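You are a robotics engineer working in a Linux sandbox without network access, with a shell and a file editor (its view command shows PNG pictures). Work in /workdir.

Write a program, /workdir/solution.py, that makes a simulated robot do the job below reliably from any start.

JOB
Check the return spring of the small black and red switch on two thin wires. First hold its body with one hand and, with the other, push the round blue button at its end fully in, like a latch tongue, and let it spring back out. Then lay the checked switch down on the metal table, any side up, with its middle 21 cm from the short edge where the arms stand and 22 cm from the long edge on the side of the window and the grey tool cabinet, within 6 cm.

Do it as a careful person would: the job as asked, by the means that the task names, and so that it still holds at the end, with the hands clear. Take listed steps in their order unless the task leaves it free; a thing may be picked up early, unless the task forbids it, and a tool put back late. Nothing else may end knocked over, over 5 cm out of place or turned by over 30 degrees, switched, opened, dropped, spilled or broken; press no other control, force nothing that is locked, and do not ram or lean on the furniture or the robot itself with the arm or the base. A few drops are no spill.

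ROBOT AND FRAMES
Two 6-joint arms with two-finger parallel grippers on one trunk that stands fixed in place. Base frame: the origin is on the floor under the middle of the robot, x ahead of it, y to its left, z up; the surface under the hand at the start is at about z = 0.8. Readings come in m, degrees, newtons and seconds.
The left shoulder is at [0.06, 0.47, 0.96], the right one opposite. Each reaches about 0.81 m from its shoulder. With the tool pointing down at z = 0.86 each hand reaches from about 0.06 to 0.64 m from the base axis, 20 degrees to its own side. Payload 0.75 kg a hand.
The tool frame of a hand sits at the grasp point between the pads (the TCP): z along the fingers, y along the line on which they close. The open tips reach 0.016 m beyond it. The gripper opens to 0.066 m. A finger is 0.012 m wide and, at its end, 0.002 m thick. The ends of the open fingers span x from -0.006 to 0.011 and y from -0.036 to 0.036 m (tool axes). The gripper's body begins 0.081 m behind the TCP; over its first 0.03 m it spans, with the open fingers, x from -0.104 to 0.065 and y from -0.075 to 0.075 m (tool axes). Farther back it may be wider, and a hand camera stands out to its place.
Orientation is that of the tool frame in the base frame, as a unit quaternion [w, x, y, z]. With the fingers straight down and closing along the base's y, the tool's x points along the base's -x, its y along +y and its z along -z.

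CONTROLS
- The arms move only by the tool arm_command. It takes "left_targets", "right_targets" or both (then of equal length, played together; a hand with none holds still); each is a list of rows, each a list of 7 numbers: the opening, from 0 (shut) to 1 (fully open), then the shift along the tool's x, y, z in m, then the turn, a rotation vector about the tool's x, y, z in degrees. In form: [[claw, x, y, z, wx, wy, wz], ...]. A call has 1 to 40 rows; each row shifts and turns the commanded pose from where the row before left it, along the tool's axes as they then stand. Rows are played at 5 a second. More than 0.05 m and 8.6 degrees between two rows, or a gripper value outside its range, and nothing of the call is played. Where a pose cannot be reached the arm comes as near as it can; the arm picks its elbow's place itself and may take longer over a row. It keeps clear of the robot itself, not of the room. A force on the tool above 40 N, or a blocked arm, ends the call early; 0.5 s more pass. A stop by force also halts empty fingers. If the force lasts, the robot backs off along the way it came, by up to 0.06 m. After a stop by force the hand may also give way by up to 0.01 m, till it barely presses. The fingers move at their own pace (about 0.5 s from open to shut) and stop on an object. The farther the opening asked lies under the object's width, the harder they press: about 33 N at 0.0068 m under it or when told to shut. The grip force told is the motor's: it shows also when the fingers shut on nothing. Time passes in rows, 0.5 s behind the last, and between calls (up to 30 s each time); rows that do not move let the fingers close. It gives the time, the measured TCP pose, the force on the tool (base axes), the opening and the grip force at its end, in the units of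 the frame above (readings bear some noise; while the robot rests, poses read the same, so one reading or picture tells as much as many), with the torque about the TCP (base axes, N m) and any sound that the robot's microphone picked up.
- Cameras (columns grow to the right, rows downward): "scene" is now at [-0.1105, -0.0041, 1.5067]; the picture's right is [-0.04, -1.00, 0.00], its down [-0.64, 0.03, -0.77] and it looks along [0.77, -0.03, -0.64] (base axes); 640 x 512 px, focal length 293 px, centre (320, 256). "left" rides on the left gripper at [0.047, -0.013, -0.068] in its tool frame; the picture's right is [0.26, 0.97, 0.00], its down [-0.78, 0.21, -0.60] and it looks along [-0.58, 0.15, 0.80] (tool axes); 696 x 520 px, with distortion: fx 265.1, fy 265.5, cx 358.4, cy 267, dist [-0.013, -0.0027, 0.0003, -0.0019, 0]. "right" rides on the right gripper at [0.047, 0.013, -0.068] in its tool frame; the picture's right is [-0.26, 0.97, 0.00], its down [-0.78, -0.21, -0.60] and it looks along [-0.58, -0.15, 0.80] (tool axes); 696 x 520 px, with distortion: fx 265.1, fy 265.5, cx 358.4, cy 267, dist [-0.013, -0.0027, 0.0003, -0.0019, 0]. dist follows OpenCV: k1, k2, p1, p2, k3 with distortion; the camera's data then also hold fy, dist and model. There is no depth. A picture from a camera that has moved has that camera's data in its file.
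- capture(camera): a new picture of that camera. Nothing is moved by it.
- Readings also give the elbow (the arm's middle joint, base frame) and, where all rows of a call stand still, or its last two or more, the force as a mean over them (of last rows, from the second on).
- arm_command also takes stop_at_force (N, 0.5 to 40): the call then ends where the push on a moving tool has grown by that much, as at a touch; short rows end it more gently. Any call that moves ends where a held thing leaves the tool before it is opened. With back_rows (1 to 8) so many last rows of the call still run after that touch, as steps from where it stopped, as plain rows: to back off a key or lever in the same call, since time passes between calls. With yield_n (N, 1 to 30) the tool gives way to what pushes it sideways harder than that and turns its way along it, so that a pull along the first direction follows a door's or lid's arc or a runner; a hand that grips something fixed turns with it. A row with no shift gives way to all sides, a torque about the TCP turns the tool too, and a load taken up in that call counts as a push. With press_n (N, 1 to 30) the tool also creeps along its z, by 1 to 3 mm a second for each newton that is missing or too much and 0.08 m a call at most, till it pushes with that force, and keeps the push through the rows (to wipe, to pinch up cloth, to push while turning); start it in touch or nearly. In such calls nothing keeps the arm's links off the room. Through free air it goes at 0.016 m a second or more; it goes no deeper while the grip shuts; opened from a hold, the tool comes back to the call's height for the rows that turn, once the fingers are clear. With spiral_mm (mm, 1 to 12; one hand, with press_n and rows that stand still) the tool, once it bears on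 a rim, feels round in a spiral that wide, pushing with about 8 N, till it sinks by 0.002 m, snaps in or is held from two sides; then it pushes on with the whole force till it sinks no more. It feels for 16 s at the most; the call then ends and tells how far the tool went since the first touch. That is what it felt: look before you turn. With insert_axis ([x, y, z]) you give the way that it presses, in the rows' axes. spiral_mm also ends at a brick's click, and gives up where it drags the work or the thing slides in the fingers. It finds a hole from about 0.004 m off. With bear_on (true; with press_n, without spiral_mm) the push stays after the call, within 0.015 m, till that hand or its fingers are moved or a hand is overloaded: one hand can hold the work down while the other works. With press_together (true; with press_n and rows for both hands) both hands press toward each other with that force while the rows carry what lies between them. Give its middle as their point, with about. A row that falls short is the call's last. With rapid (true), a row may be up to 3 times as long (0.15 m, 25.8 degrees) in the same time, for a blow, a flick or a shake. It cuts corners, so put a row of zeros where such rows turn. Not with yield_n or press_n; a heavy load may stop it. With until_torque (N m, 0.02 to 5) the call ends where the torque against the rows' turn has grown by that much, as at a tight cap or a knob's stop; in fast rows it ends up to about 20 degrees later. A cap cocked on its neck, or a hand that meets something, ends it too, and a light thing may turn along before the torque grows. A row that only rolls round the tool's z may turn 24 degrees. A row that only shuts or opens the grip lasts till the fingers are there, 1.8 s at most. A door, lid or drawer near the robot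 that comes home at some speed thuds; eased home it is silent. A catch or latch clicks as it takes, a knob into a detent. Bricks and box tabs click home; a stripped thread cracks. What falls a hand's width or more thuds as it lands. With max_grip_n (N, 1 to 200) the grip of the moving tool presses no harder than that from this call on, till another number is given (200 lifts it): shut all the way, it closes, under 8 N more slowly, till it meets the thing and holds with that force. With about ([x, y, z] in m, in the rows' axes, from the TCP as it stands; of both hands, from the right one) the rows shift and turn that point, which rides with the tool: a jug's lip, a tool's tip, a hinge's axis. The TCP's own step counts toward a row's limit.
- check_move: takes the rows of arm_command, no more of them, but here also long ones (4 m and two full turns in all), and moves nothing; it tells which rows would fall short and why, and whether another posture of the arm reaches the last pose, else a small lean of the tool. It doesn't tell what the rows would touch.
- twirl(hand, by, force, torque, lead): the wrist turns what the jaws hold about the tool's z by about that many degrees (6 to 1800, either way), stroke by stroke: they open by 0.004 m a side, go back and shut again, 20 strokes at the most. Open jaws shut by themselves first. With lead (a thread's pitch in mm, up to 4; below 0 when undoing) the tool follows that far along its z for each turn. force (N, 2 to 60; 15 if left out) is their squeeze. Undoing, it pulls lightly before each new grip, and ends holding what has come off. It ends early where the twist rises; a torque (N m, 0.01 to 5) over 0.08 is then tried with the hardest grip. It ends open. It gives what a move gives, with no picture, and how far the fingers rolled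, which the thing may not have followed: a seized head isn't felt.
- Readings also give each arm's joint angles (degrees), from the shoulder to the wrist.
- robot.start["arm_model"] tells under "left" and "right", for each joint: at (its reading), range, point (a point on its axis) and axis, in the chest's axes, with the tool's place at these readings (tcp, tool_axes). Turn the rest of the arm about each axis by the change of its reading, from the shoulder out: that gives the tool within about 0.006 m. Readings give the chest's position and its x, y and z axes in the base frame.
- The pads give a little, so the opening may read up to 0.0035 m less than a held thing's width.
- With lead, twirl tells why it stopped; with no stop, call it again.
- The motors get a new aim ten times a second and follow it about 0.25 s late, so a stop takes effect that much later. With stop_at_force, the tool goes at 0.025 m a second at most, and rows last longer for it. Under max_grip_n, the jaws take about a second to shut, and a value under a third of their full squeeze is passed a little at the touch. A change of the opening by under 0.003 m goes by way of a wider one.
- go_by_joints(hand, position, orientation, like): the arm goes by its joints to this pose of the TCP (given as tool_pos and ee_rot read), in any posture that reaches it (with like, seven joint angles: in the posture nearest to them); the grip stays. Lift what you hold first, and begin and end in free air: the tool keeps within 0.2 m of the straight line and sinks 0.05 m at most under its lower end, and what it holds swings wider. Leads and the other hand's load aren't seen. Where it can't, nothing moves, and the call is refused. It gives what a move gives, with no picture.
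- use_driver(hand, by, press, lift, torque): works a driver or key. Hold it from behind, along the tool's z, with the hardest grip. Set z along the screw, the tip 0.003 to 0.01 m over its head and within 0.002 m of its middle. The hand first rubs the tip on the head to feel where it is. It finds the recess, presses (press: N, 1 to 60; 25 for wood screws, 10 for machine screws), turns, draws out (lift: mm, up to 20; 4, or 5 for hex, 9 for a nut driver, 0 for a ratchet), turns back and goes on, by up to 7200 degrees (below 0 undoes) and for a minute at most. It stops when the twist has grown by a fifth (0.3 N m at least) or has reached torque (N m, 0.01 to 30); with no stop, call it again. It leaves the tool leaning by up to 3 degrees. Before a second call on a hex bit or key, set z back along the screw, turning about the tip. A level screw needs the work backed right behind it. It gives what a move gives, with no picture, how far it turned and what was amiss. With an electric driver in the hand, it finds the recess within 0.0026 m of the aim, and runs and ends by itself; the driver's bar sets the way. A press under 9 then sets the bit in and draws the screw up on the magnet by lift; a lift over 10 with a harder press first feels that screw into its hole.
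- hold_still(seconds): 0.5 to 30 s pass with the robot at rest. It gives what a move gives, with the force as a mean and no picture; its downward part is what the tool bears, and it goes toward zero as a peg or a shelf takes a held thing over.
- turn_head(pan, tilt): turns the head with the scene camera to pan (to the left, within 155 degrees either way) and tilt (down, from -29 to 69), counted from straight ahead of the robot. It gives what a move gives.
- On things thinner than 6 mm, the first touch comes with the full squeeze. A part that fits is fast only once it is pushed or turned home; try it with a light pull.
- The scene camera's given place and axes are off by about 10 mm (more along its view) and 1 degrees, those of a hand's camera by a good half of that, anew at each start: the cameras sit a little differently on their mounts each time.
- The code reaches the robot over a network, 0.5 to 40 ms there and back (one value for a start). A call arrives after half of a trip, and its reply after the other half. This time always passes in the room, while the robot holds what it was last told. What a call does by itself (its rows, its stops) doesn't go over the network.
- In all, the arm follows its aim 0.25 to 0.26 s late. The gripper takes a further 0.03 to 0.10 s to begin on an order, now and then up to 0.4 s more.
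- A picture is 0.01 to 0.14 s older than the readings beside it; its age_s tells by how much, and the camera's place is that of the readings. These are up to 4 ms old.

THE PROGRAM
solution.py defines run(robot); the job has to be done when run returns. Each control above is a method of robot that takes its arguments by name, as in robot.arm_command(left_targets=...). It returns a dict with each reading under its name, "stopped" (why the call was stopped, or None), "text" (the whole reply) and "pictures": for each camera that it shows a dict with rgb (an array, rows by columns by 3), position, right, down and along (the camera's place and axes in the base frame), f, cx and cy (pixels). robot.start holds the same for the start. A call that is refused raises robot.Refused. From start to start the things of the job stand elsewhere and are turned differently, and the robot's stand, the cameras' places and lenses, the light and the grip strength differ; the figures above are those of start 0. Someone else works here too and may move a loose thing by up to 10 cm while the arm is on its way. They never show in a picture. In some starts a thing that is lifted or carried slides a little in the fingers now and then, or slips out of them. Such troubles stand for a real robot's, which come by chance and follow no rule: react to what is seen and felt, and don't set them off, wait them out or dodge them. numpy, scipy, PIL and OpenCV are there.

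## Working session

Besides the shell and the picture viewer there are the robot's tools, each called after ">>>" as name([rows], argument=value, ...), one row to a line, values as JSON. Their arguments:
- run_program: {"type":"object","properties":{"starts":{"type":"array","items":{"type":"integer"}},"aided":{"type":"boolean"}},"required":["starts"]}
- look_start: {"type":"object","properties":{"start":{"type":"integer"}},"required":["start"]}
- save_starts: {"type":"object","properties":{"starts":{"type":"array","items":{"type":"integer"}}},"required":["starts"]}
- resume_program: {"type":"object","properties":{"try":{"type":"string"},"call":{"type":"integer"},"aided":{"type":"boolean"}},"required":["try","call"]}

Start 0 reads:
t: 0.0
left_tool_pos: [0.3304, 0.1288, 0.9843]
left_ee_rot: [-0.003, 0.0, 1.0, 0.004]
left_contact_force: [-0.1, 0.3, 0.6]
left_ft_torque: [0.02, 0.05, 0.0]
left_opening: 0.0659
left_gripper_force: 0.1
left_joint angles: [51.6, 16.3, 0.0, 82.7, 0.1, 81.7, 51.5]
left_elbow: [0.148, 0.359, 1.2311]
right_tool_pos: [0.3396, -0.0989, 1.0227]
right_ee_rot: [-0.003, -0.001, 1.0, -0.005]
right_contact_force: [0.1, 0.1, 0.2]
right_ft_torque: [-0.03, 0.02, 0.02]
right_opening: 0.0659
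right_gripper_force: 0.0
right_joint angles: [53.0, 22.0, 0.0, 66.8, 0.0, 92.0, 52.9]
right_elbow: [0.1611, -0.3359, 1.2161]
chest position: [0.0001, -0.0001, 0.9601]
chest axes: [[1.0, 0.0, 0.0], [0.0, 1.0, 0.0], [0.0, 0.0, 1.0]]
head pan, tilt: [-2.4, 40.0]
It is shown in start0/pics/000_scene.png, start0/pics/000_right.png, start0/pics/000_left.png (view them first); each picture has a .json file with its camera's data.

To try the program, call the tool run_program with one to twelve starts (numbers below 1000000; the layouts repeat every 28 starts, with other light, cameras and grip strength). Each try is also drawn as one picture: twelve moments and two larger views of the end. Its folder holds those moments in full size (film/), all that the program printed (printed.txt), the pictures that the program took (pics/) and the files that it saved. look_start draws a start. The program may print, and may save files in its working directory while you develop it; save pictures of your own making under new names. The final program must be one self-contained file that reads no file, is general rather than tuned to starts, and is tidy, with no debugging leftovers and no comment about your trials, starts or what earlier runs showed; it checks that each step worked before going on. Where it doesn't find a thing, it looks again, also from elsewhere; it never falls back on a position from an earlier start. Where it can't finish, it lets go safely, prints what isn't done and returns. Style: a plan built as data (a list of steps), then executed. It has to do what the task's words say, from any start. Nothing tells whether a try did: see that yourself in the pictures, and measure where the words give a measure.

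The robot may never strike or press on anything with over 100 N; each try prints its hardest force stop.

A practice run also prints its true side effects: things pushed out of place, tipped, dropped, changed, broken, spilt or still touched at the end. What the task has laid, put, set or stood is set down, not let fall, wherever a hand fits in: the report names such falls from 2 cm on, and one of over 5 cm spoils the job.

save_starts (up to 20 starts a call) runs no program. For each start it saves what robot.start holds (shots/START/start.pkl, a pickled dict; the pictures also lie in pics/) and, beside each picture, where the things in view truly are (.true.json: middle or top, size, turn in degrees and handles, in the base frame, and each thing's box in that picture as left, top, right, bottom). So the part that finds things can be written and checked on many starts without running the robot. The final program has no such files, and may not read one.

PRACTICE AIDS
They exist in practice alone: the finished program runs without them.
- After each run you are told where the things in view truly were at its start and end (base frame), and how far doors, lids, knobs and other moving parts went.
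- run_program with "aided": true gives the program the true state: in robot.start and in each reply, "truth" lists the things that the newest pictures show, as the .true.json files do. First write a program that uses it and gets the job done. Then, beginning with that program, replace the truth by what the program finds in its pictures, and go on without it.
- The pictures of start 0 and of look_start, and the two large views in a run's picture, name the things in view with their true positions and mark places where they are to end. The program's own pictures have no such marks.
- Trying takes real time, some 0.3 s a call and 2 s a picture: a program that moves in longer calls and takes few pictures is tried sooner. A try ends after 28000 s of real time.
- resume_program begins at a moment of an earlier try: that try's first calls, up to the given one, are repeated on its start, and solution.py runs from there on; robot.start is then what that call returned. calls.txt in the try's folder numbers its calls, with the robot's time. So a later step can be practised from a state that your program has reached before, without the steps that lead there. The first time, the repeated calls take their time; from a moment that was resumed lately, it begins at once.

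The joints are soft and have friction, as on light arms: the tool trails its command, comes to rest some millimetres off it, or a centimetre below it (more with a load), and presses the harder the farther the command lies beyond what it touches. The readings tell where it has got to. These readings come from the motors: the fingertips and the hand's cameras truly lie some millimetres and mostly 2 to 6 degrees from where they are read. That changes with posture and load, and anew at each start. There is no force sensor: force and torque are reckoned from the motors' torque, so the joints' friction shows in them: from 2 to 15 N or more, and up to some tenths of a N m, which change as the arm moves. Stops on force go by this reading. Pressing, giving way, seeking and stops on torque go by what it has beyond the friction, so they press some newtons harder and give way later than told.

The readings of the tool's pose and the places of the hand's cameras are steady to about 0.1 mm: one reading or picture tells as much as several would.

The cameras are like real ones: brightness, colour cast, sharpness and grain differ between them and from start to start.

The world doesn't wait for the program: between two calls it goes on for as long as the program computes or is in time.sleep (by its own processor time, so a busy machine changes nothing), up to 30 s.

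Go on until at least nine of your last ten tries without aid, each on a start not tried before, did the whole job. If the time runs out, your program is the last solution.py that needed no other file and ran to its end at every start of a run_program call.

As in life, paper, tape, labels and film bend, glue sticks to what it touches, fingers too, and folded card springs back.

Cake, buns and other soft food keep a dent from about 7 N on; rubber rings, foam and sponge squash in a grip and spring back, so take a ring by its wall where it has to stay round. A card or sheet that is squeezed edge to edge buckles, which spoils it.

```bash
cd /workdir; ls -laR . | head -50; cat start0/pics/*.json; nproc; free -g; python3 --version
```

```text
.:
total 16
drwxr-xr-x  4 agent agent 4096 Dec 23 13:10 .
drwxr-xr-x 22 root  root  4096 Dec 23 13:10 ..
drwxr-xr-x  2 agent agent 4096 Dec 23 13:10 pics
drwxr-xr-x  3 agent agent 4096 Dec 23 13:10 start0

./pics:
total 8
drwxr-xr-x 2 agent agent 4096 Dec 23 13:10 .
drwxr-xr-x 4 agent agent 4096 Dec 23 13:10 ..

./start0:
total 12
drwxr-xr-x 3 agent agent 4096 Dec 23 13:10 .
drwxr-xr-x 4 agent agent 4096 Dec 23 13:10 ..
drwxr-xr-x 2 agent agent 4096 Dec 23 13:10 pics

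./start0/pics:
total 1472
drwxr-xr-x 2 agent agent   4096 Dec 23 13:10 .
drwxr-xr-x 3 agent agent   4096 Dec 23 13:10 ..
-rw-r--r-- 1 agent agent    275 Jan  1  1970 000_left.json
-rw-r--r-- 1 agent agent 550810 Jan  1  1970 000_left.png
-rw-r--r-- 1 agent agent    280 Jan  1  1970 000_right.json
-rw-r--r-- 1 agent agent 440169 Jan  1  1970 000_right.png
-rw-r--r-- 1 agent agent    201 Jan  1  1970 000_scene.json
-rw-r--r-- 1 agent agent 488103 Jan  1  1970 000_scene.png
{"position": [0.283, 0.1158, 1.0521], "right": [-0.2564, 0.9665, 0.0102], "down": [0.7811, 0.201, 0.5912], "along": [0.5693, 0.1596, -0.8065], "f": 265.1, "cx": 358.4, "cy": 267.0, "fy": 265.5, "dist": [-0.013, -0.0027, 0.0003, -0.0019, 0], "model": "radial", "age_s": 0.085}{"position": [0.2927, -0.0857, 1.0914], "right": [0.2536, 0.9672, -0.0135], "down": [0.7814, -0.1966, 0.5924], "along": [0.5703, -0.1609, -0.8055], "f": 265.1, "cx": 358.4, "cy": 267.0, "fy": 265.5, "dist": [-0.013, -0.0027, 0.0003, -0.0019, 0], "model": "radial", "age_s": 0.096}{"position": [-0.1105, -0.0041, 1.5067], "right": [-0.0426, -0.9991, 0.0], "down": [-0.6416, 0.0273, -0.7665], "along": [0.7659, -0.0326, -0.6422], "f": 293.0, "cx": 320.0, "cy": 256.0, "age_s": 0.078}2
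               total        used        free      shared  buff/cache   available
Mem:               3           0           3           0           0           3
Swap:              0           0           0
Python 3.13.15
```

View /workdir/start0/pics/000_scene.png

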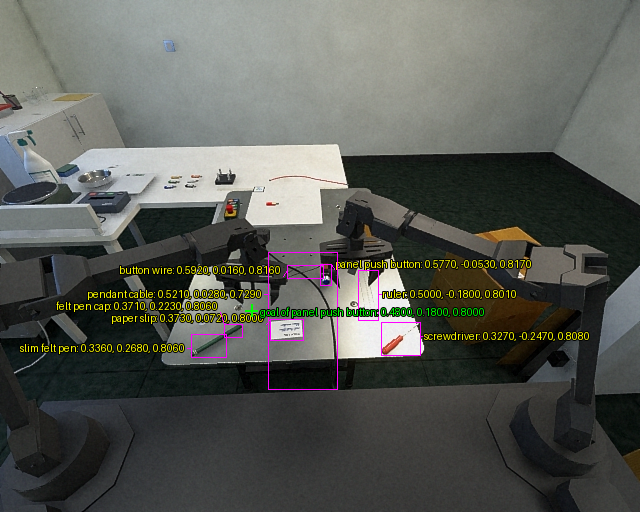

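View /workdir/start0/pics/000_right.png

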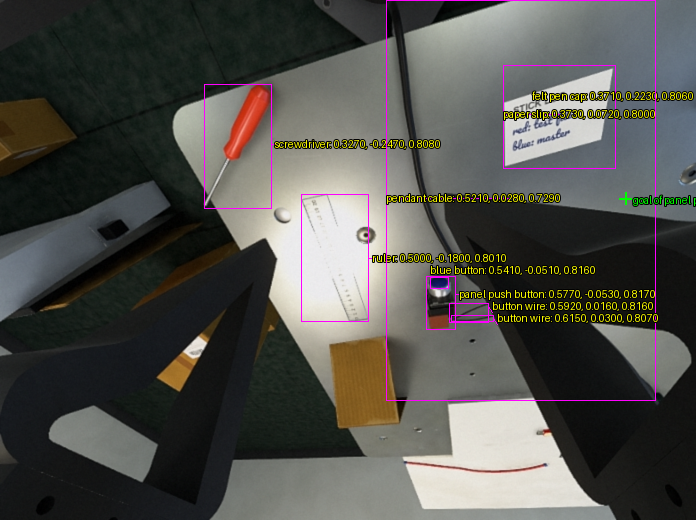

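View /workdir/start0/pics/000_left.png

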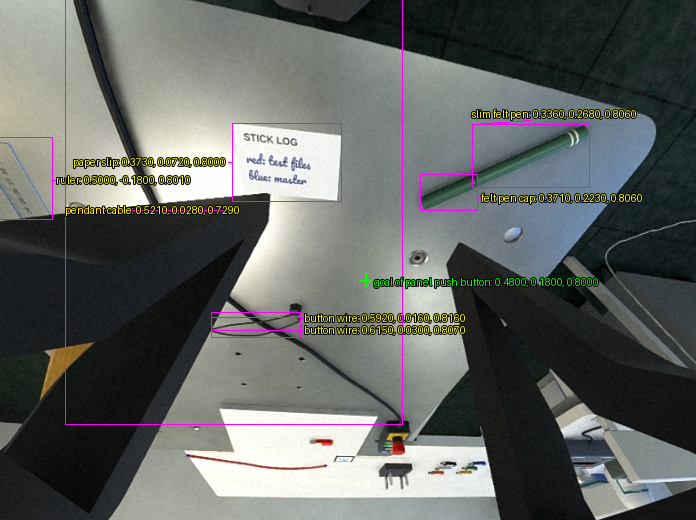

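>>> save_starts(starts=[0,1,2,3,4,5,6,7,8,9,10,11,12,13,14,15,16,17])

```text
shots/0: start.pkl, pics/000_scene.true.json, pics/000_right.true.json, pics/000_left.true.json
shots/1: start.pkl, pics/000_scene.true.json, pics/000_right.true.json, pics/000_left.true.json
shots/2: start.pkl, pics/000_scene.true.json, pics/000_right.true.json, pics/000_left.true.json
shots/3: start.pkl, pics/000_scene.true.json, pics/000_right.true.json, pics/000_left.true.json
shots/4: start.pkl, pics/000_scene.true.json, pics/000_right.true.json, pics/000_left.true.json
shots/5: start.pkl, pics/000_scene.true.json, pics/000_right.true.json, pics/000_left.true.json
shots/6: start.pkl, pics/000_scene.true.json, pics/000_right.true.json, pics/000_left.true.json
shots/7: start.pkl, pics/000_scene.true.json, pics/000_right.true.json, pics/000_left.true.json
shots/8: start.pkl, pics/000_scene.true.json, pics/000_right.true.json, pics/000_left.true.json
shots/9: start.pkl, pics/000_scene.true.json, pics/000_right.true.json, pics/000_left.true.json
shots/10: start.pkl, pics/000_scene.true.json, pics/000_right.true.json, pics/000_left.true.json
shots/11: start.pkl, pics/000_scene.true.json, pics/000_right.true.json, pics/000_left.true.json
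shots/12: start.pkl, pics/000_scene.true.json, pics/000_right.true.json, pics/000_left.true.json
shots/13: start.pkl, pics/000_scene.true.json, pics/000_right.true.json, pics/000_left.true.json
shots/14: start.pkl, pics/000_scene.true.json, pics/000_right.true.json, pics/000_left.true.json
shots/15: start.pkl, pics/000_scene.true.json, pics/000_right.true.json, pics/000_left.true.json
shots/16: start.pkl, pics/000_scene.true.json, pics/000_right.true.json, pics/000_left.true.json
shots/17: start.pkl, pics/000_scene.true.json, pics/000_right.true.json, pics/000_left.true.json
```

```bash
cd /workdir; ls -la shots/0 shots/0/pics; cat shots/0/pics/000_scene.true.json; echo; cat shots/0/pics/000_right.true.json; echo; python3 -c "
import pickle
d=pickle.load(open('shots/0/start.pkl','rb'))
for k,v in d.items():
    if k=='pictures':
        for c,p in v.items(): print(c,{a:(b if a!='rgb' else b.shape) for a,b in p.items()})
    else: print(k,repr(v))
"
```

```text
shots/0:
total 3100
drwxr-xr-x  3 agent agent    4096 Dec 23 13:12 .
drwxr-xr-x 20 agent agent    4096 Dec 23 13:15 ..
drwxr-xr-x  2 agent agent    4096 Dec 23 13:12 pics
-rw-r--r--  1 agent agent 3159519 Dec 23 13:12 start.pkl

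shots/0/pics:
total 1532
drwxr-xr-x 2 agent agent   4096 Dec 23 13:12 .
drwxr-xr-x 3 agent agent   4096 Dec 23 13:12 ..
-rw-r--r-- 1 agent agent    275 Jan  1  1970 000_left.json
-rw-r--r-- 1 agent agent 573790 Jan  1  1970 000_left.png
-rw-r--r-- 1 agent agent   2023 Jan  1  1970 000_left.true.json
-rw-r--r-- 1 agent agent    280 Jan  1  1970 000_right.json
-rw-r--r-- 1 agent agent 447720 Jan  1  1970 000_right.png
-rw-r--r-- 1 agent agent   2078 Jan  1  1970 000_right.true.json
-rw-r--r-- 1 agent agent    201 Jan  1  1970 000_scene.json
-rw-r--r-- 1 agent agent 507575 Jan  1  1970 000_scene.png
-rw-r--r-- 1 agent agent   2054 Jan  1  1970 000_scene.true.json
{"time_s": 0.0, "things": [{"name": "panel push button", "centre": [0.577, -0.053, 0.817], "size": [0.07, 0.037, 0.034], "yaw": 180.0, "tilt": 0, "foot_top_z": [0.8, 0.834], "box": [320, 264, 331, 285]}, {"name": "blue button", "centre": [0.541, -0.051, 0.816], "handles": [[0.537, -0.051, 0.816]], "moves": "slides", "axis": [1.0, -0.01, 0.0], "now": -0.0, "shut_open": [0.0, 0.004]}, {"name": "aluminium plate", "top": [0.4, 0.1, 0.8], "size": [0.2, 0.14], "yaw": 90.0}, {"name": "paper slip", "centre": [0.373, 0.072, 0.8], "corners": [[0.34, 0.115, 0.8], [0.347, 0.025, 0.8], [0.407, 0.03, 0.8], [0.4, 0.119, 0.8]], "top_z": 0.8, "own_corners": [[0.407, 0.03, 0.8], [0.4, 0.119, 0.8], [0.34, 0.115, 0.8], [0.347, 0.025, 0.8]], "lies_open": 1.0, "box": [270, 319, 303, 340]}, {"name": "felt pen cap", "centre": [0.371, 0.223, 0.806], "size": [0.013, 0.013, 0.051], "yaw": 37.0, "tilt": 90, "foot_top_z": [0.797, 0.815], "box": [224, 324, 242, 337]}, {"name": "slim felt pen", "centre": [0.336, 0.268, 0.806], "size": [0.012, 0.012, 0.127], "yaw": 37.0, "tilt": 90, "foot_top_z": [0.798, 0.814], "box": [191, 334, 226, 357]}, {"name":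 "screwdriver", "centre": [0.327, -0.247, 0.808], "size": [0.15, 0.02, 0.017], "yaw": -54.0, "tilt": 0, "foot_top_z": [0.8, 0.817], "box": [381, 322, 420, 355]}, {"name": "ruler", "centre": [0.5, -0.18, 0.801], "size": [0.212, 0.031, 0.002], "yaw": 180.0, "tilt": 0, "foot_top_z": [0.8, 0.802], "box": [358, 270, 378, 320]}, {"name": "button wire", "centre": [0.592, 0.016, 0.816], "corners": [[0.56, 0.093, 0.812], [0.613, -0.06, 0.824], [0.618, -0.062, 0.822], [0.56, 0.093, 0.812]], "top_z": 0.824, "box": [287, 265, 323, 278]}, {"name": "pendant cable", "centre": [0.521, 0.028, 0.729], "corners": [[0.249, -0.062, 0.738], [0.249, -0.062, 0.73], [0.914, 0.334, 0.81], [0.914, 0.334, 0.81]], "top_z": 0.81, "box": [268, 252, 337, 389]}, {"name": "button wire", "centre": [0.615, 0.03, 0.807], "corners": [[0.569, 0.089, 0.815], [0.611, -0.04, 0.808], [0.631, -0.029, 0.805], [0.585, 0.09, 0.809]], "top_z": 0.815}]}
{"time_s": 0.0, "things": [{"name": "panel push button", "centre": [0.577, -0.053, 0.817], "size": [0.07, 0.037, 0.034], "yaw": 180.0, "tilt": 0, "foot_top_z": [0.8, 0.834], "box": [426, 276, 455, 329]}, {"name": "blue button", "centre": [0.541, -0.051, 0.816], "handles": [[0.537, -0.051, 0.816]], "moves": "slides", "axis": [1.0, -0.01, 0.0], "now": -0.0, "shut_open": [0.0, 0.004], "box": [430, 277, 448, 288]}, {"name": "aluminium plate", "top": [0.4, 0.1, 0.8], "size": [0.2, 0.14], "yaw": 90.0}, {"name": "paper slip", "centre": [0.373, 0.072, 0.8], "corners": [[0.34, 0.115, 0.8], [0.347, 0.025, 0.8], [0.407, 0.03, 0.8], [0.4, 0.119, 0.8]], "top_z": 0.8, "own_corners": [[0.407, 0.03, 0.8], [0.4, 0.119, 0.8], [0.34, 0.115, 0.8], [0.347, 0.025, 0.8]], "lies_open": 1.0, "box": [503, 65, 615, 168]}, {"name": "felt pen cap", "centre": [0.371, 0.223, 0.806], "size": [0.013, 0.013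, 0.051], "yaw": 37.0, "tilt": 90, "foot_top_z": [0.797, 0.815], "box": [699, 82, 724, 110]}, {"name": "slim felt pen", "centre": [0.336, 0.268, 0.806], "size": [0.012, 0.012, 0.127], "yaw": 37.0, "tilt": 90, "foot_top_z": [0.798, 0.814]}, {"name": "screwdriver", "centre": [0.327, -0.247, 0.808], "size": [0.15, 0.02, 0.017], "yaw": -54.0, "tilt": 0, "foot_top_z": [0.8, 0.817], "box": [204, 84, 271, 208]}, {"name": "ruler", "centre": [0.5, -0.18, 0.801], "size": [0.212, 0.031, 0.002], "yaw": 180.0, "tilt": 0, "foot_top_z": [0.8, 0.802], "box": [301, 194, 368, 321]}, {"name": "button wire", "centre": [0.592, 0.016, 0.816], "corners": [[0.56, 0.093, 0.812], [0.613, -0.06, 0.824], [0.618, -0.062, 0.822], [0.56, 0.093, 0.812]], "top_z": 0.824, "box": [449, 303, 488, 322]}, {"name": "pendant cable", "centre": [0.521, 0.028, 0.729], "corners": [[0.249, -0.062, 0.738], [0.249, -0.062, 0.73], [0.914, 0.334, 0.81], [0.914, 0.334, 0.81]], "top_z": 0.81, "box": [386, 0, 655, 400]}, {"name": "button wire", "centre": [0.615, 0.03, 0.807], "corners": [[0.569, 0.089, 0.815], [0.611, -0.04, 0.808], [0.631, -0.029, 0.805], [0.585, 0.09, 0.809]], "top_z": 0.815, "box": [451, 315, 493, 321]}]}
stopped None
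text 't: 0.0\nleft_tool_pos: [0.3304, 0.1288, 0.9843]\nleft_ee_rot: [-0.003, 0.0, 1.0, 0.004]\nleft_contact_force: [-0.1, 0.3, 0.6]\nleft_ft_torque: [0.02, 0.05, 0.0]\nleft_opening: 0.0659\nleft_gripper_force: 0.1\nleft_joint angles: [51.6, 16.3, 0.0, 82.7, 0.1, 81.7, 51.5]\nleft_elbow: [0.148, 0.359, 1.2311]\nright_tool_pos: [0.3396, -0.0989, 1.0227]\nright_ee_rot: [-0.003, -0.001, 1.0, -0.005]\nright_contact_force: [0.1, 0.1, 0.2]\nright_ft_torque: [-0.03, 0.02, 0.02]\nright_opening: 0.0659\nright_gripper_force: 0.0\nright_joint angles: [53.0, 22.0, 0.0, 66.8, 0.0, 92.0, 52.9]\nright_elbow: [0.1611, -0.3359, 1.2161]\nchest position: [0.0001, -0.0001, 0.9601]\nchest axes: [[1.0, 0.0, 0.0], [0.0, 1.0, 0.0], [0.0, 0.0, 1.0]]\nhead pan, tilt: [-2.4, 40.0]'
t 0.0
left_tool_pos [0.3304, 0.1288, 0.9843]
left_ee_rot [-0.003, 0.0, 1.0, 0.004]
left_contact_force [-0.1, 0.3, 0.6]
left_ft_torque [0.02, 0.05, 0.0]
left_opening 0.0659
left_gripper_force 0.1
left_joint angles [51.6, 16.3, 0.0, 82.7, 0.1, 81.7, 51.5]
left_elbow [0.148, 0.359, 1.2311]
right_tool_pos [0.3396, -0.0989, 1.0227]
right_ee_rot [-0.003, -0.001, 1.0, -0.005]
right_contact_force [0.1, 0.1, 0.2]
right_ft_torque [-0.03, 0.02, 0.02]
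right_opening 0.0659
right_gripper_force 0.0
right_joint angles [53.0, 22.0, 0.0, 66.8, 0.0, 92.0, 52.9]
right_elbow [0.1611, -0.3359, 1.2161]
chest position [0.0001, -0.0001, 0.9601]
chest axes [[1.0, 0.0, 0.0], [0.0, 1.0, 0.0], [0.0, 0.0, 1.0]]
head pan, tilt [-2.4, 40.0]
scene {'position': array([-0.1105, -0.0041,  1.5067]), 'right': array([-0.0426, -0.9991,  0.    ]), 'down': array([-0.6416,  0.0273, -0.7665]), 'along': array([ 0.7659, -0.0326, -0.6422]), 'f': 293.0, 'cx': 320.0, 'cy': 256.0, 'age_s': 0.078, 'rgb': (512, 640, 3)}
right {'position': array([ 0.2927, -0.0857,  1.0914]), 'right': array([ 0.2536,  0.9672, -0.0135]), 'down': array([ 0.7814, -0.1966,  0.5924]), 'along': array([ 0.5703, -0.1609, -0.8055]), 'f': 265.1, 'cx': 358.4, 'cy': 267.0, 'fy': 265.5, 'dist': array([-0.013 , -0.0027,  0.0003, -0.0019,  0.    ]), 'model': 'radial', 'age_s': 0.096, 'rgb': (520, 696, 3)}
left {'position': array([0.283 , 0.1158, 1.0521]), 'right': array([-0.2564,  0.9665,  0.0102]), 'down': array([0.7811, 0.201 , 0.5912]), 'along': array([ 0.5693,  0.1596, -0.8065]), 'f': 265.1, 'cx': 358.4, 'cy': 267.0, 'fy': 265.5, 'dist': array([-0.013 , -0.0027,  0.0003, -0.0019,  0.    ]), 'model': 'radial', 'age_s': 0.085, 'rgb': (520, 696, 3)}
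arm_model {'left': {'at': [51.58, 16.31, 0.0, 82.71, 0.08, 81.68, 51.54], 'range': [[-175.0, 175.0], [-104.0, 70.0], [0.0, 0.0], [2.0, 178.0], [-175.0, 175.0], [-105.0, 126.0], [-175.0, 175.0]], 'point': [[0.06, 0.47, -0.048], [0.06, 0.47, 0.0], [0.06, 0.47, 0.0], [0.1479, 0.3592, 0.2712], [0.2706, 0.2045, 0.2399], [0.332, 0.1271, 0.2242], [0.3311, 0.128, 0.1195]], 'axis': [[0.0, 0.0, -1.0], [0.7835, 0.6214, 0.0], [0.0, 0.0, 0.0], [0.7835, 0.6214, 0.0], [-0.6137, 0.7738, 0.1567], [0.7834, 0.6215, -0.0013], [0.0086, -0.0087, 0.9999]], 'slides': [False, False, False, False, False, False, False], 'tcp': [0.3303, 0.1288, 0.0245], 'tool_axes': [[-1.0, -0.0002, 0.0078], [-0.0001, 1.0, 0.0087], [-0.0078, 0.0087, -0.9999]]}, 'right': {'at': [53.01, 21.95, 0.0, 66.82, -0.02, 92.01, 52.86], 'range': [[-175.0, 175.0], [-104.0, 70.0], [0.0, 0.0], [2.0, 178.0], [-175.0, 175.0], [-105.0, 126.0], [-175.0, 175.0]], 'point': [[0.06, -0.47, -0.0481], [0.06, -0.47, 0.0], [0.06, -0.47, 0.0], [0.1607, -0.3363, 0.256], [0.281, -0.1766, 0.2603], [0.3411, -0.0967, 0.2624], [0.3403, -0.0979, 0.1577]], 'axis': [[0.0, 0.0, 1.0], [-0.7988, 0.6016, 0.0], [0.0, 0.0, 0.0], [-0.7988, 0.6016, 0.0], [0.6015, 0.7986, 0.0215], [-0.7988, 0.6016, -0.0003], [-0.0079, -0.011, -0.9999]], 'slides': [False, False, False, False, False, False, False], 'tcp': [0.3396, -0.0989, 0.0627], 'tool_axes': [[-1.0, -0.0019, 0.0071], [-0.002, 0.9999, -0.011], [-0.0071, -0.011, -0.9999]]}}
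```

```bash
cd /workdir; cat > summ.py <<'E'
import json,glob,pickle,sys
for s in sorted(int(p.split('/')[1]) for p in glob.glob('shots/*')):
    th={}
    for c in ['scene','left','right']:
        for t in json.load(open(f'shots/{s}/pics/000_{c}.true.json'))['things']:
            th[(t['name'],tuple(t.get('centre',t.get('top'))))]=t
    d=pickle.load(open(f'shots/{s}/start.pkl','rb'))
    print('==',s,d['left_tool_pos'],d['right_tool_pos'],d['chest position'],d['head pan, tilt'])
    for k,t in th.items():
        print('   ',k,t.get('yaw'),t.get('tilt'),t.get('corners') if 'wire' in k[0] or 'cable' in k[0] else '')
E
python3 summ.py
```

```text
== 0 [0.3304, 0.1288, 0.9843] [0.3396, -0.0989, 1.0227] [0.0001, -0.0001, 0.9601] [-2.4, 40.0]
    ('panel push button', (0.577, -0.053, 0.817)) 180.0 0 
    ('blue button', (0.541, -0.051, 0.816)) None None 
    ('aluminium plate', (0.4, 0.1, 0.8)) 90.0 None 
    ('paper slip', (0.373, 0.072, 0.8)) None None 
    ('felt pen cap', (0.371, 0.223, 0.806)) 37.0 90 
    ('slim felt pen', (0.336, 0.268, 0.806)) 37.0 90 
    ('screwdriver', (0.327, -0.247, 0.808)) -54.0 0 
    ('ruler', (0.5, -0.18, 0.801)) 180.0 0 
    ('button wire', (0.592, 0.016, 0.816)) None None [[0.56, 0.093, 0.812], [0.613, -0.06, 0.824], [0.618, -0.062, 0.822], [0.56, 0.093, 0.812]]
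    ('pendant cable', (0.521, 0.028, 0.729)) None None [[0.249, -0.062, 0.738], [0.249, -0.062, 0.73], [0.914, 0.334, 0.81], [0.914, 0.334, 0.81]]
    ('button wire', (0.615, 0.03, 0.807)) None None [[0.569, 0.089, 0.815], [0.611, -0.04, 0.808], [0.631, -0.029, 0.805], [0.585, 0.09, 0.809]]
== 1 [0.3885, 0.1552, 0.9803] [0.3165, -0.1583, 1.0414] [0.0, -0.0, 0.96] [6.0, 58.7]
    ('panel push button', (0.58, 0.027, 0.817)) 24.0 0 
    ('aluminium plate', (0.4, -0.1, 0.8)) 90.0 None 
    ('slim felt pen', (0.336, 0.068, 0.806)) 37.0 90 
    ('felt pen cap', (0.371, 0.023, 0.806)) 37.0 90 
    ('paper slip', (0.374, -0.127, 0.8)) None None 
    ('button wire', (0.528, -0.039, 0.807)) None None [[0.513, 0.009, 0.811], [0.562, -0.112, 0.815], [0.562, -0.112, 0.815], [0.545, 0.018, 0.824]]
    ('button wire', (0.563, -0.046, 0.821)) None None [[0.534, -0.006, 0.822], [0.569, -0.111, 0.815], [0.583, -0.094, 0.807], [0.555, 0.001, 0.808]]
    ('screwdriver', (0.327, -0.447, 0.808)) -54.0 0 
    ('pendant cable', (0.521, -0.171, 0.729)) None None [[0.249, -0.262, 0.738], [0.249, -0.262, 0.73], [0.914, 0.134, 0.81], [0.914, 0.134, 0.81]]
    ('ruler', (0.5, -0.38, 0.801)) -180.0 0 
== 2 [0.306, 0.7381, 1.0245] [0.3291, -0.1309, 1.0058] [-0.0002, 0.0001, 0.9601] [-2.6, 39.4]
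    ('panel push button', (0.582, 0.175, 0.818)) 45.0 3 
    ('aluminium plate', (0.4, 0.05, 0.8)) 90.0 None 
    ('screwdriver', (0.327, -0.297, 0.808)) -54.0 0 
    ('paper slip', (0.373, 0.022, 0.8)) None None 
    ('ruler', (0.5, -0.23, 0.801)) 180.0 0 
    ('pendant cable', (0.521, -0.022, 0.729)) None None [[0.249, -0.112, 0.738], [0.249, -0.112, 0.73], [0.914, 0.284, 0.81], [0.914, 0.284, 0.81]]
    ('felt pen cap', (0.371, 0.173, 0.806)) 37.0 90 
    ('button wire', (0.527, 0.101, 0.808)) None None [[0.508, 0.132, 0.807], [0.562, 0.038, 0.815], [0.562, 0.038, 0.815], [0.552, 0.155, 0.827]]
    ('button wire', (0.594, 0.103, 0.805)) None None [[0.567, 0.142, 0.811], [0.569, 0.039, 0.815], [0.578, 0.046, 0.81], [0.614, 0.134, 0.803]]
    ('slim felt pen', (0.336, 0.218, 0.806)) 37.0 90 
== 3 [0.3622, 0.3037, 1.0345] [0.3503, -0.0544, 1.0307] [-0.0001, -0.0001, 0.9599] [-7.1, 41.5]
    ('panel push button', (0.567, 0.024, 0.817)) 94.0 0 
    ('aluminium plate', (0.4, 0.15, 0.8)) 90.0 None 
    ('felt pen cap', (0.371, 0.273, 0.806)) 37.0 90 
    ('slim felt pen', (0.336, 0.318, 0.806)) 37.0 90 
    ('screwdriver', (0.327, -0.197, 0.808)) -54.0 0 
    ('paper slip', (0.373, 0.123, 0.8)) None None 
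    ('ruler', (0.5, -0.13, 0.801)) -180.0 0 
    ('pendant cable', (0.518, 0.081, 0.729)) None None [[0.245, -0.014, 0.736], [0.245, -0.014, 0.728], [0.914, 0.385, 0.81], [0.914, 0.385, 0.81]]
== 4 [0.3314, 0.1244, 0.9849] [0.3339, -0.1167, 0.9842] [0.0001, -0.0, 0.9599] [5.4, 44.2]
    ('panel push button', (0.593, -0.053, 0.817)) -174.0 0 
    ('blue button', (0.557, -0.055, 0.816)) None None 
    ('aluminium plate', (0.4, 0.1, 0.8)) 90.0 None 
    ('paper slip', (0.373, 0.073, 0.8)) None None 
    ('screwdriver', (0.327, -0.247, 0.808)) -54.0 0 
    ('felt pen cap', (0.371, 0.223, 0.806)) 37.0 90 
    ('slim felt pen', (0.336, 0.268, 0.806)) 37.0 90 
    ('ruler', (0.5, -0.18, 0.801)) -180.0 0 
    ('pendant cable', (0.521, 0.029, 0.729)) None None [[0.249, -0.062, 0.738], [0.249, -0.062, 0.73], [0.914, 0.334, 0.81], [0.914, 0.334, 0.81]]
    ('button wire', (0.599, 0.02, 0.817)) None None [[0.56, 0.093, 0.812], [0.629, -0.055, 0.824], [0.634, -0.057, 0.822], [0.566, 0.092, 0.813]]
    ('button wire', (0.618, 0.034, 0.807)) None None [[0.569, 0.089, 0.815], [0.625, -0.036, 0.808], [0.645, -0.025, 0.805], [0.585, 0.094, 0.809]]
    ('folded cardboard strip', (0.759, -0.191, 0.852)) 93.0 0 
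== 5 [0.3449, 0.0817, 1.0271] [0.3656, -0.2028, 1.0336] [0.0, -0.0, 0.9599] [-1.1, 48.6]
    ('panel push button', (0.619, -0.131, 0.817)) -13.0 0 
    ('aluminium plate', (0.4, 0.0, 0.8)) 90.0 None 
    ('felt pen cap', (0.371, 0.123, 0.806)) 37.0 90 
    ('slim felt pen', (0.336, 0.168, 0.806)) 37.0 90 
    ('paper slip', (0.373, -0.027, 0.8)) None None 
    ('screwdriver', (0.327, -0.347, 0.808)) -54.0 0 
    ('ruler', (0.5, -0.28, 0.801)) -180.0 0 
    ('button wire', (0.574, -0.045, 0.809)) None None [[0.565, 0.009, 0.807], [0.572, -0.107, 0.817], [0.585, -0.117, 0.824], [0.581, 0.006, 0.808]]
    ('button wire', (0.594, -0.06, 0.807)) None None [[0.569, -0.011, 0.815], [0.577, -0.135, 0.807], [0.583, -0.136, 0.808], [0.599, -0.006, 0.803]]
    ('pendant cable', (0.521, -0.071, 0.729)) None None [[0.249, -0.162, 0.738], [0.249, -0.162, 0.73], [0.914, 0.234, 0.81], [0.914, 0.234, 0.81]]
    ('folded cardboard strip', (0.759, -0.291, 0.852)) 93.0 0 
== 6 [0.3423, 0.0922, 1.0044] [0.3298, -0.2577, 1.0855] [-0.0, 0.0, 0.9602] [-8.1, 40.4]
    ('panel push button', (0.614, -0.189, 0.819)) 72.0 8 
    ('aluminium plate', (0.4, -0.1, 0.8)) 90.0 None 
    ('slim felt pen', (0.336, 0.068, 0.806)) 37.0 90 
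    ('felt pen cap', (0.371, 0.023, 0.806)) 37.0 90 
    ('paper slip', (0.374, -0.127, 0.8)) None None 
    ('screwdriver', (0.327, -0.447, 0.808)) -54.0 0 
    ('ruler', (0.5, -0.38, 0.801)) -180.0 0 
    ('button wire', (0.578, -0.159, 0.813)) None None [[0.561, -0.101, 0.81], [0.584, -0.226, 0.815], [0.596, -0.22, 0.825], [0.576, -0.098, 0.811]]
    ('button wire', (0.611, -0.157, 0.807)) None None [[0.569, -0.111, 0.814], [0.617, -0.231, 0.811], [0.617, -0.231, 0.811], [0.595, -0.102, 0.808]]
    ('pendant cable', (0.521, -0.171, 0.729)) None None [[0.249, -0.262, 0.738], [0.249, -0.262, 0.73], [0.914, 0.134, 0.81], [0.914, 0.134, 0.81]]
== 7 [0.2801, 0.0753, 1.0569] [0.3054, -0.1794, 1.1149] [0.0001, 0.0001, 0.96] [-13.1, 40.5]
    ('panel push button', (0.66, -0.215, 0.818)) 51.0 3 
    ('aluminium plate', (0.4, -0.1, 0.8)) 90.0 None 
    ('slim felt pen', (0.336, 0.068, 0.806)) 37.0 90 
    ('felt pen cap', (0.371, 0.023, 0.806)) 37.0 90 
    ('paper slip', (0.373, -0.128, 0.8)) None None 
    ('screwdriver', (0.327, -0.447, 0.808)) -54.0 0 
    ('ruler', (0.5, -0.38, 0.801)) 180.0 0 
    ('button wire', (0.6, -0.167, 0.812)) None None [[0.56, -0.107, 0.812], [0.622, -0.239, 0.823], [0.633, -0.238, 0.827], [0.57, -0.104, 0.806]]
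    ('button wire', (0.609, -0.182, 0.807)) None None [[0.569, -0.111, 0.815], [0.647, -0.255, 0.809], [0.649, -0.25, 0.81], [0.574, -0.108, 0.812]]
    ('pendant cable', (0.521, -0.172, 0.729)) None None [[0.249, -0.262, 0.738], [0.249, -0.262, 0.73], [0.914, 0.134, 0.81], [0.914, 0.134, 0.81]]
== 8 [0.3521, 0.0381, 0.9831] [0.4026, -0.3173, 1.0899] [-0.0, -0.0, 0.96] [2.1, 57.3]
    ('panel push button', (0.636, -0.165, 0.818)) 91.0 3 
    ('aluminium plate', (0.4, -0.1, 0.8)) 90.0 None 
    ('felt pen cap', (0.371, 0.023, 0.806)) 37.0 90 
    ('slim felt pen', (0.336, 0.068, 0.806)) 37.0 90 
    ('paper slip', (0.373, -0.128, 0.8)) None None 
    ('ruler', (0.5, -0.38, 0.801)) 180.0 0 
    ('screwdriver', (0.327, -0.447, 0.808)) -54.0 0 
    ('button wire', (0.586, -0.164, 0.811)) None None [[0.56, -0.107, 0.812], [0.58, -0.195, 0.809], [0.63, -0.201, 0.827], [0.56, -0.107, 0.812]]
    ('button wire', (0.6, -0.156, 0.807)) None None [[0.565, -0.15, 0.807], [0.648, -0.2, 0.806], [0.649, -0.196, 0.81], [0.574, -0.108, 0.812]]
    ('pendant cable', (0.521, -0.171, 0.729)) None None [[0.249, -0.262, 0.738], [0.249, -0.262, 0.738], [0.914, 0.134, 0.81], [0.914, 0.134, 0.81]]
    ('folded cardboard strip', (0.759, -0.391, 0.852)) 93.0 0 
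== 9 [0.3672, 0.1999, 1.0284] [0.3466, -0.0718, 1.0296] [0.0001, 0.0, 0.96] [6.1, 42.6]
    ('panel push button', (0.409, 0.072, 0.817)) -112.0 1 
    ('blue button', (0.394, 0.039, 0.817)) None None 
    ('aluminium plate', (0.4, 0.1, 0.8)) 90.0 None 
    ('felt pen cap', (0.371, 0.223, 0.806)) 37.0 90 
    ('slim felt pen', (0.336, 0.268, 0.806)) 37.0 90 
    ('paper slip', (0.376, 0.081, 0.8)) None None 
    ('screwdriver', (0.327, -0.247, 0.808)) -54.0 0 
    ('button wire', (0.496, 0.123, 0.806)) None None [[0.428, 0.102, 0.824], [0.562, 0.088, 0.814], [0.548, 0.109, 0.801], [0.457, 0.137, 0.805]]
    ('button wire', (0.493, 0.107, 0.805)) None None [[0.409, 0.108, 0.808], [0.574, 0.092, 0.812], [0.574, 0.092, 0.812], [0.41, 0.114, 0.807]]
    ('ruler', (0.5, -0.18, 0.801)) 180.0 0 
    ('pendant cable', (0.521, 0.028, 0.729)) None None [[0.249, -0.062, 0.738], [0.249, -0.062, 0.73], [0.914, 0.334, 0.81], [0.914, 0.334, 0.81]]
== 10 [0.3189, 0.1549, 1.0674] [0.3137, -0.1641, 1.0414] [-0.0001, 0.0, 0.96] [5.6, 55.3]
    ('panel push button', (0.528, -0.027, 0.817)) -98.0 0 
    ('blue button', (0.521, -0.063, 0.816)) None None 
    ('aluminium plate', (0.4, 0.05, 0.8)) 90.0 None 
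    ('screwdriver', (0.327, -0.297, 0.808)) -54.0 0 
    ('felt pen cap', (0.371, 0.173, 0.806)) 37.0 90 
    ('slim felt pen', (0.336, 0.218, 0.806)) 37.0 90 
    ('paper slip', (0.373, 0.022, 0.8)) None None 
    ('ruler', (0.5, -0.23, 0.801)) 180.0 0 
    ('button wire', (0.551, 0.06, 0.807)) None None [[0.518, 0.014, 0.807], [0.519, 0.008, 0.808], [0.586, 0.061, 0.806], [0.564, 0.092, 0.809]]
    ('button wire', (0.57, 0.053, 0.812)) None None [[0.539, 0.007, 0.824], [0.539, 0.007, 0.824], [0.593, 0.081, 0.813], [0.573, 0.085, 0.803]]
    ('pendant cable', (0.522, -0.022, 0.729)) None None [[0.249, -0.111, 0.73], [0.249, -0.111, 0.73], [0.914, 0.284, 0.81], [0.914, 0.284, 0.81]]
== 11 [0.3059, 0.1799, 1.1129] [0.3427, -0.089, 1.0086] [0.0001, 0.0001, 0.9601] [-8.9, 51.6]
    ('panel push button', (0.472, 0.062, 0.817)) -159.0 0 
    ('blue button', (0.438, 0.05, 0.816)) None None 
    ('aluminium plate', (0.4, 0.1, 0.8)) 90.0 None 
    ('screwdriver', (0.327, -0.247, 0.808)) -54.0 0 
    ('paper slip', (0.373, 0.072, 0.8)) None None 
    ('ruler', (0.5, -0.18, 0.801)) 180.0 0 
    ('felt pen cap', (0.371, 0.223, 0.806)) 37.0 90 
    ('slim felt pen', (0.336, 0.268, 0.806)) 37.0 90 
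    ('button wire', (0.538, 0.112, 0.807)) None None [[0.508, 0.069, 0.824], [0.562, 0.088, 0.815], [0.559, 0.139, 0.801], [0.533, 0.144, 0.801]]
    ('pendant cable', (0.521, 0.028, 0.729)) None None [[0.249, -0.062, 0.738], [0.249, -0.062, 0.73], [0.914, 0.334, 0.81], [0.914, 0.334, 0.81]]
    ('button wire', (0.554, 0.118, 0.804)) None None [[0.499, 0.087, 0.808], [0.569, 0.089, 0.815], [0.589, 0.128, 0.801], [0.564, 0.148, 0.803]]
    ('folded cardboard strip', (0.759, -0.191, 0.852)) 93.0 0 
== 12 [0.4123, 0.2853, 1.0439] [0.2882, -0.0332, 1.0661] [0.0, 0.0001, 0.9599] [7.1, 55.8]
    ('panel push button', (0.497, 0.074, 0.817)) 84.0 0 
    ('blue button', (0.502, 0.11, 0.816)) None None 
    ('aluminium plate', (0.4, 0.1, 0.8)) 90.0 None 
    ('felt pen cap', (0.371, 0.223, 0.806)) 37.0 90 
    ('slim felt pen', (0.336, 0.268, 0.806)) 37.0 90 
    ('paper slip', (0.373, 0.072, 0.8)) None None 
    ('screwdriver', (0.327, -0.247, 0.808)) -54.0 0 
    ('button wire', (0.503, 0.079, 0.815)) None None [[0.476, 0.07, 0.823], [0.481, 0.031, 0.826], [0.562, 0.088, 0.814], [0.541, 0.105, 0.805]]
    ('button wire', (0.559, 0.05, 0.804)) None None [[0.507, 0.039, 0.808], [0.524, 0.014, 0.801], [0.595, 0.08, 0.804], [0.584, 0.096, 0.808]]
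    ('ruler', (0.5, -0.18, 0.801)) 180.0 0 
    ('pendant cable', (0.521, 0.028, 0.729)) None None [[0.249, -0.062, 0.738], [0.249, -0.062, 0.73], [0.914, 0.334, 0.81], [0.914, 0.334, 0.81]]
== 13 [0.2825, 0.0658, 1.0638] [0.3598, -0.2136, 1.0354] [0.0001, 0.0001, 0.9599] [-16.7, 61.0]
    ('panel push button', (0.582, -0.096, 0.817)) -79.0 0 
    ('aluminium plate', (0.4, 0.05, 0.8)) 90.0 None 
    ('screwdriver', (0.327, -0.297, 0.808)) -54.0 0 
    ('ruler', (0.5, -0.23, 0.801)) -180.0 0 
    ('paper slip', (0.373, 0.023, 0.8)) None None 
    ('felt pen cap', (0.371, 0.173, 0.806)) 37.0 90 
    ('slim felt pen', (0.336, 0.218, 0.806)) 37.0 90 
    ('button wire', (0.591, 0.003, 0.806)) None None [[0.562, -0.065, 0.808], [0.562, -0.065, 0.808], [0.607, 0.045, 0.801], [0.569, 0.039, 0.815]]
    ('button wire', (0.583, 0.016, 0.808)) None None [[0.562, 0.06, 0.806], [0.582, -0.059, 0.824], [0.582, -0.059, 0.824], [0.584, 0.063, 0.805]]
    ('pendant cable', (0.521, -0.021, 0.729)) None None [[0.249, -0.112, 0.738], [0.249, -0.112, 0.73], [0.914, 0.284, 0.81], [0.914, 0.284, 0.81]]
    ('folded cardboard strip', (0.759, -0.241, 0.852)) 93.0 0 
== 14 [0.3039, 0.7401, 1.0458] [0.333, -0.12, 1.0178] [0.0001, -0.0001, 0.9598] [5.7, 60.2]
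    ('panel push button', (0.581, 0.229, 0.817)) -31.0 0 
    ('aluminium plate', (0.4, 0.1, 0.8)) 90.0 None 
    ('screwdriver', (0.327, -0.247, 0.808)) -54.0 0 
    ('ruler', (0.5, -0.18, 0.801)) -180.0 0 
    ('paper slip', (0.373, 0.073, 0.8)) None None 
    ('pendant cable', (0.521, 0.029, 0.729)) None None [[0.249, -0.062, 0.738], [0.249, -0.062, 0.73], [0.914, 0.334, 0.81], [0.914, 0.334, 0.81]]
    ('felt pen cap', (0.371, 0.223, 0.806)) 37.0 90 
== 15 [0.3478, 0.689, 0.9778] [0.3749, -0.1847, 1.0144] [-0.0001, 0.0001, 0.96] [11.1, 59.5]
    ('panel push button', (0.665, 0.075, 0.817)) 27.0 90 
    ('aluminium plate', (0.4, 0.0, 0.8)) 90.0 None 
    ('screwdriver', (0.327, -0.347, 0.808)) -54.0 0 
    ('paper slip', (0.373, -0.028, 0.8)) None None 
    ('ruler', (0.5, -0.28, 0.801)) 180.0 0 
    ('pendant cable', (0.52, -0.071, 0.729)) None None [[0.246, -0.163, 0.737], [0.247, -0.163, 0.728], [0.914, 0.234, 0.81], [0.914, 0.234, 0.81]]
    ('felt pen cap', (0.371, 0.123, 0.806)) 37.0 90 
    ('slim felt pen', (0.336, 0.168, 0.806)) 37.0 90 
    ('folded cardboard strip', (0.759, -0.291, 0.852)) 93.0 0 
== 16 [0.3447, 0.0795, 0.9835] [0.3082, -0.1749, 1.0967] [-0.0001, 0.0001, 0.9602] [14.5, 46.5]
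    ('panel push button', (0.612, -0.154, 0.818)) -104.0 93 
    ('aluminium plate', (0.4, 0.0, 0.8)) 90.0 None 
    ('felt pen cap', (0.371, 0.123, 0.806)) 37.0 90 
    ('slim felt pen', (0.336, 0.168, 0.806)) 37.0 90 
    ('paper slip', (0.373, -0.027, 0.8)) None None 
    ('button wire', (0.579, -0.055, 0.814)) None None [[0.546, -0.003, 0.821], [0.628, -0.121, 0.817], [0.628, -0.121, 0.817], [0.552, 0.002, 0.813]]
    ('screwdriver', (0.327, -0.347, 0.808)) -54.0 0 
    ('button wire', (0.584, -0.075, 0.811)) None None [[0.569, -0.011, 0.814], [0.612, -0.122, 0.837], [0.612, -0.122, 0.837], [0.574, -0.008, 0.812]]
    ('pendant cable', (0.519, -0.07, 0.729)) None None [[0.246, -0.163, 0.737], [0.246, -0.163, 0.737], [0.914, 0.234, 0.81], [0.914, 0.234, 0.81]]
    ('ruler', (0.5, -0.28, 0.801)) -180.0 0 
== 17 [0.326, 0.1381, 1.0351] [0.3288, -0.1309, 1.0373] [0.0, -0.0001, 0.9599] [6.6, 49.3]
    ('panel push button', (0.636, -0.013, 0.817)) -67.0 180 
    ('aluminium plate', (0.4, 0.15, 0.8)) 90.0 None 
    ('screwdriver', (0.327, -0.197, 0.808)) -54.0 0 
    ('paper slip', (0.373, 0.122, 0.8)) None None 
    ('felt pen cap', (0.371, 0.273, 0.806)) 37.0 90 
    ('ruler', (0.5, -0.13, 0.801)) 180.0 0 
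    ('slim felt pen', (0.336, 0.318, 0.806)) 37.0 90 
    ('button wire', (0.588, 0.096, 0.813)) None None [[0.56, 0.149, 0.81], [0.616, 0.018, 0.81], [0.616, 0.018, 0.81], [0.574, 0.157, 0.808]]
    ('button wire', (0.597, 0.088, 0.817)) None None [[0.569, 0.139, 0.815], [0.635, 0.024, 0.826], [0.635, 0.024, 0.826], [0.588, 0.146, 0.804]]
    ('pendant cable', (0.519, 0.079, 0.729)) None None [[0.245, -0.013, 0.736], [0.246, -0.013, 0.728], [0.914, 0.384, 0.81], [0.914, 0.384, 0.81]]
```

```bash
cd /workdir; mkdir -p v; python3 -c "
from PIL import Image
for g in range(3):
    W=Image.new('RGB',(1920,1200))
    for i in range(6):
        s=g*6+i
        im=Image.open(f'shots/{s}/pics/000_scene.png').crop((130,150,470,400)).resize((640,470),Image.LANCZOS)
        W.paste(im,((i%3)*640,(i//3)*470))
    W.crop((0,0,1920,940)).save(f'v/sc{g}.png')
"
```

```text
(no output)
```

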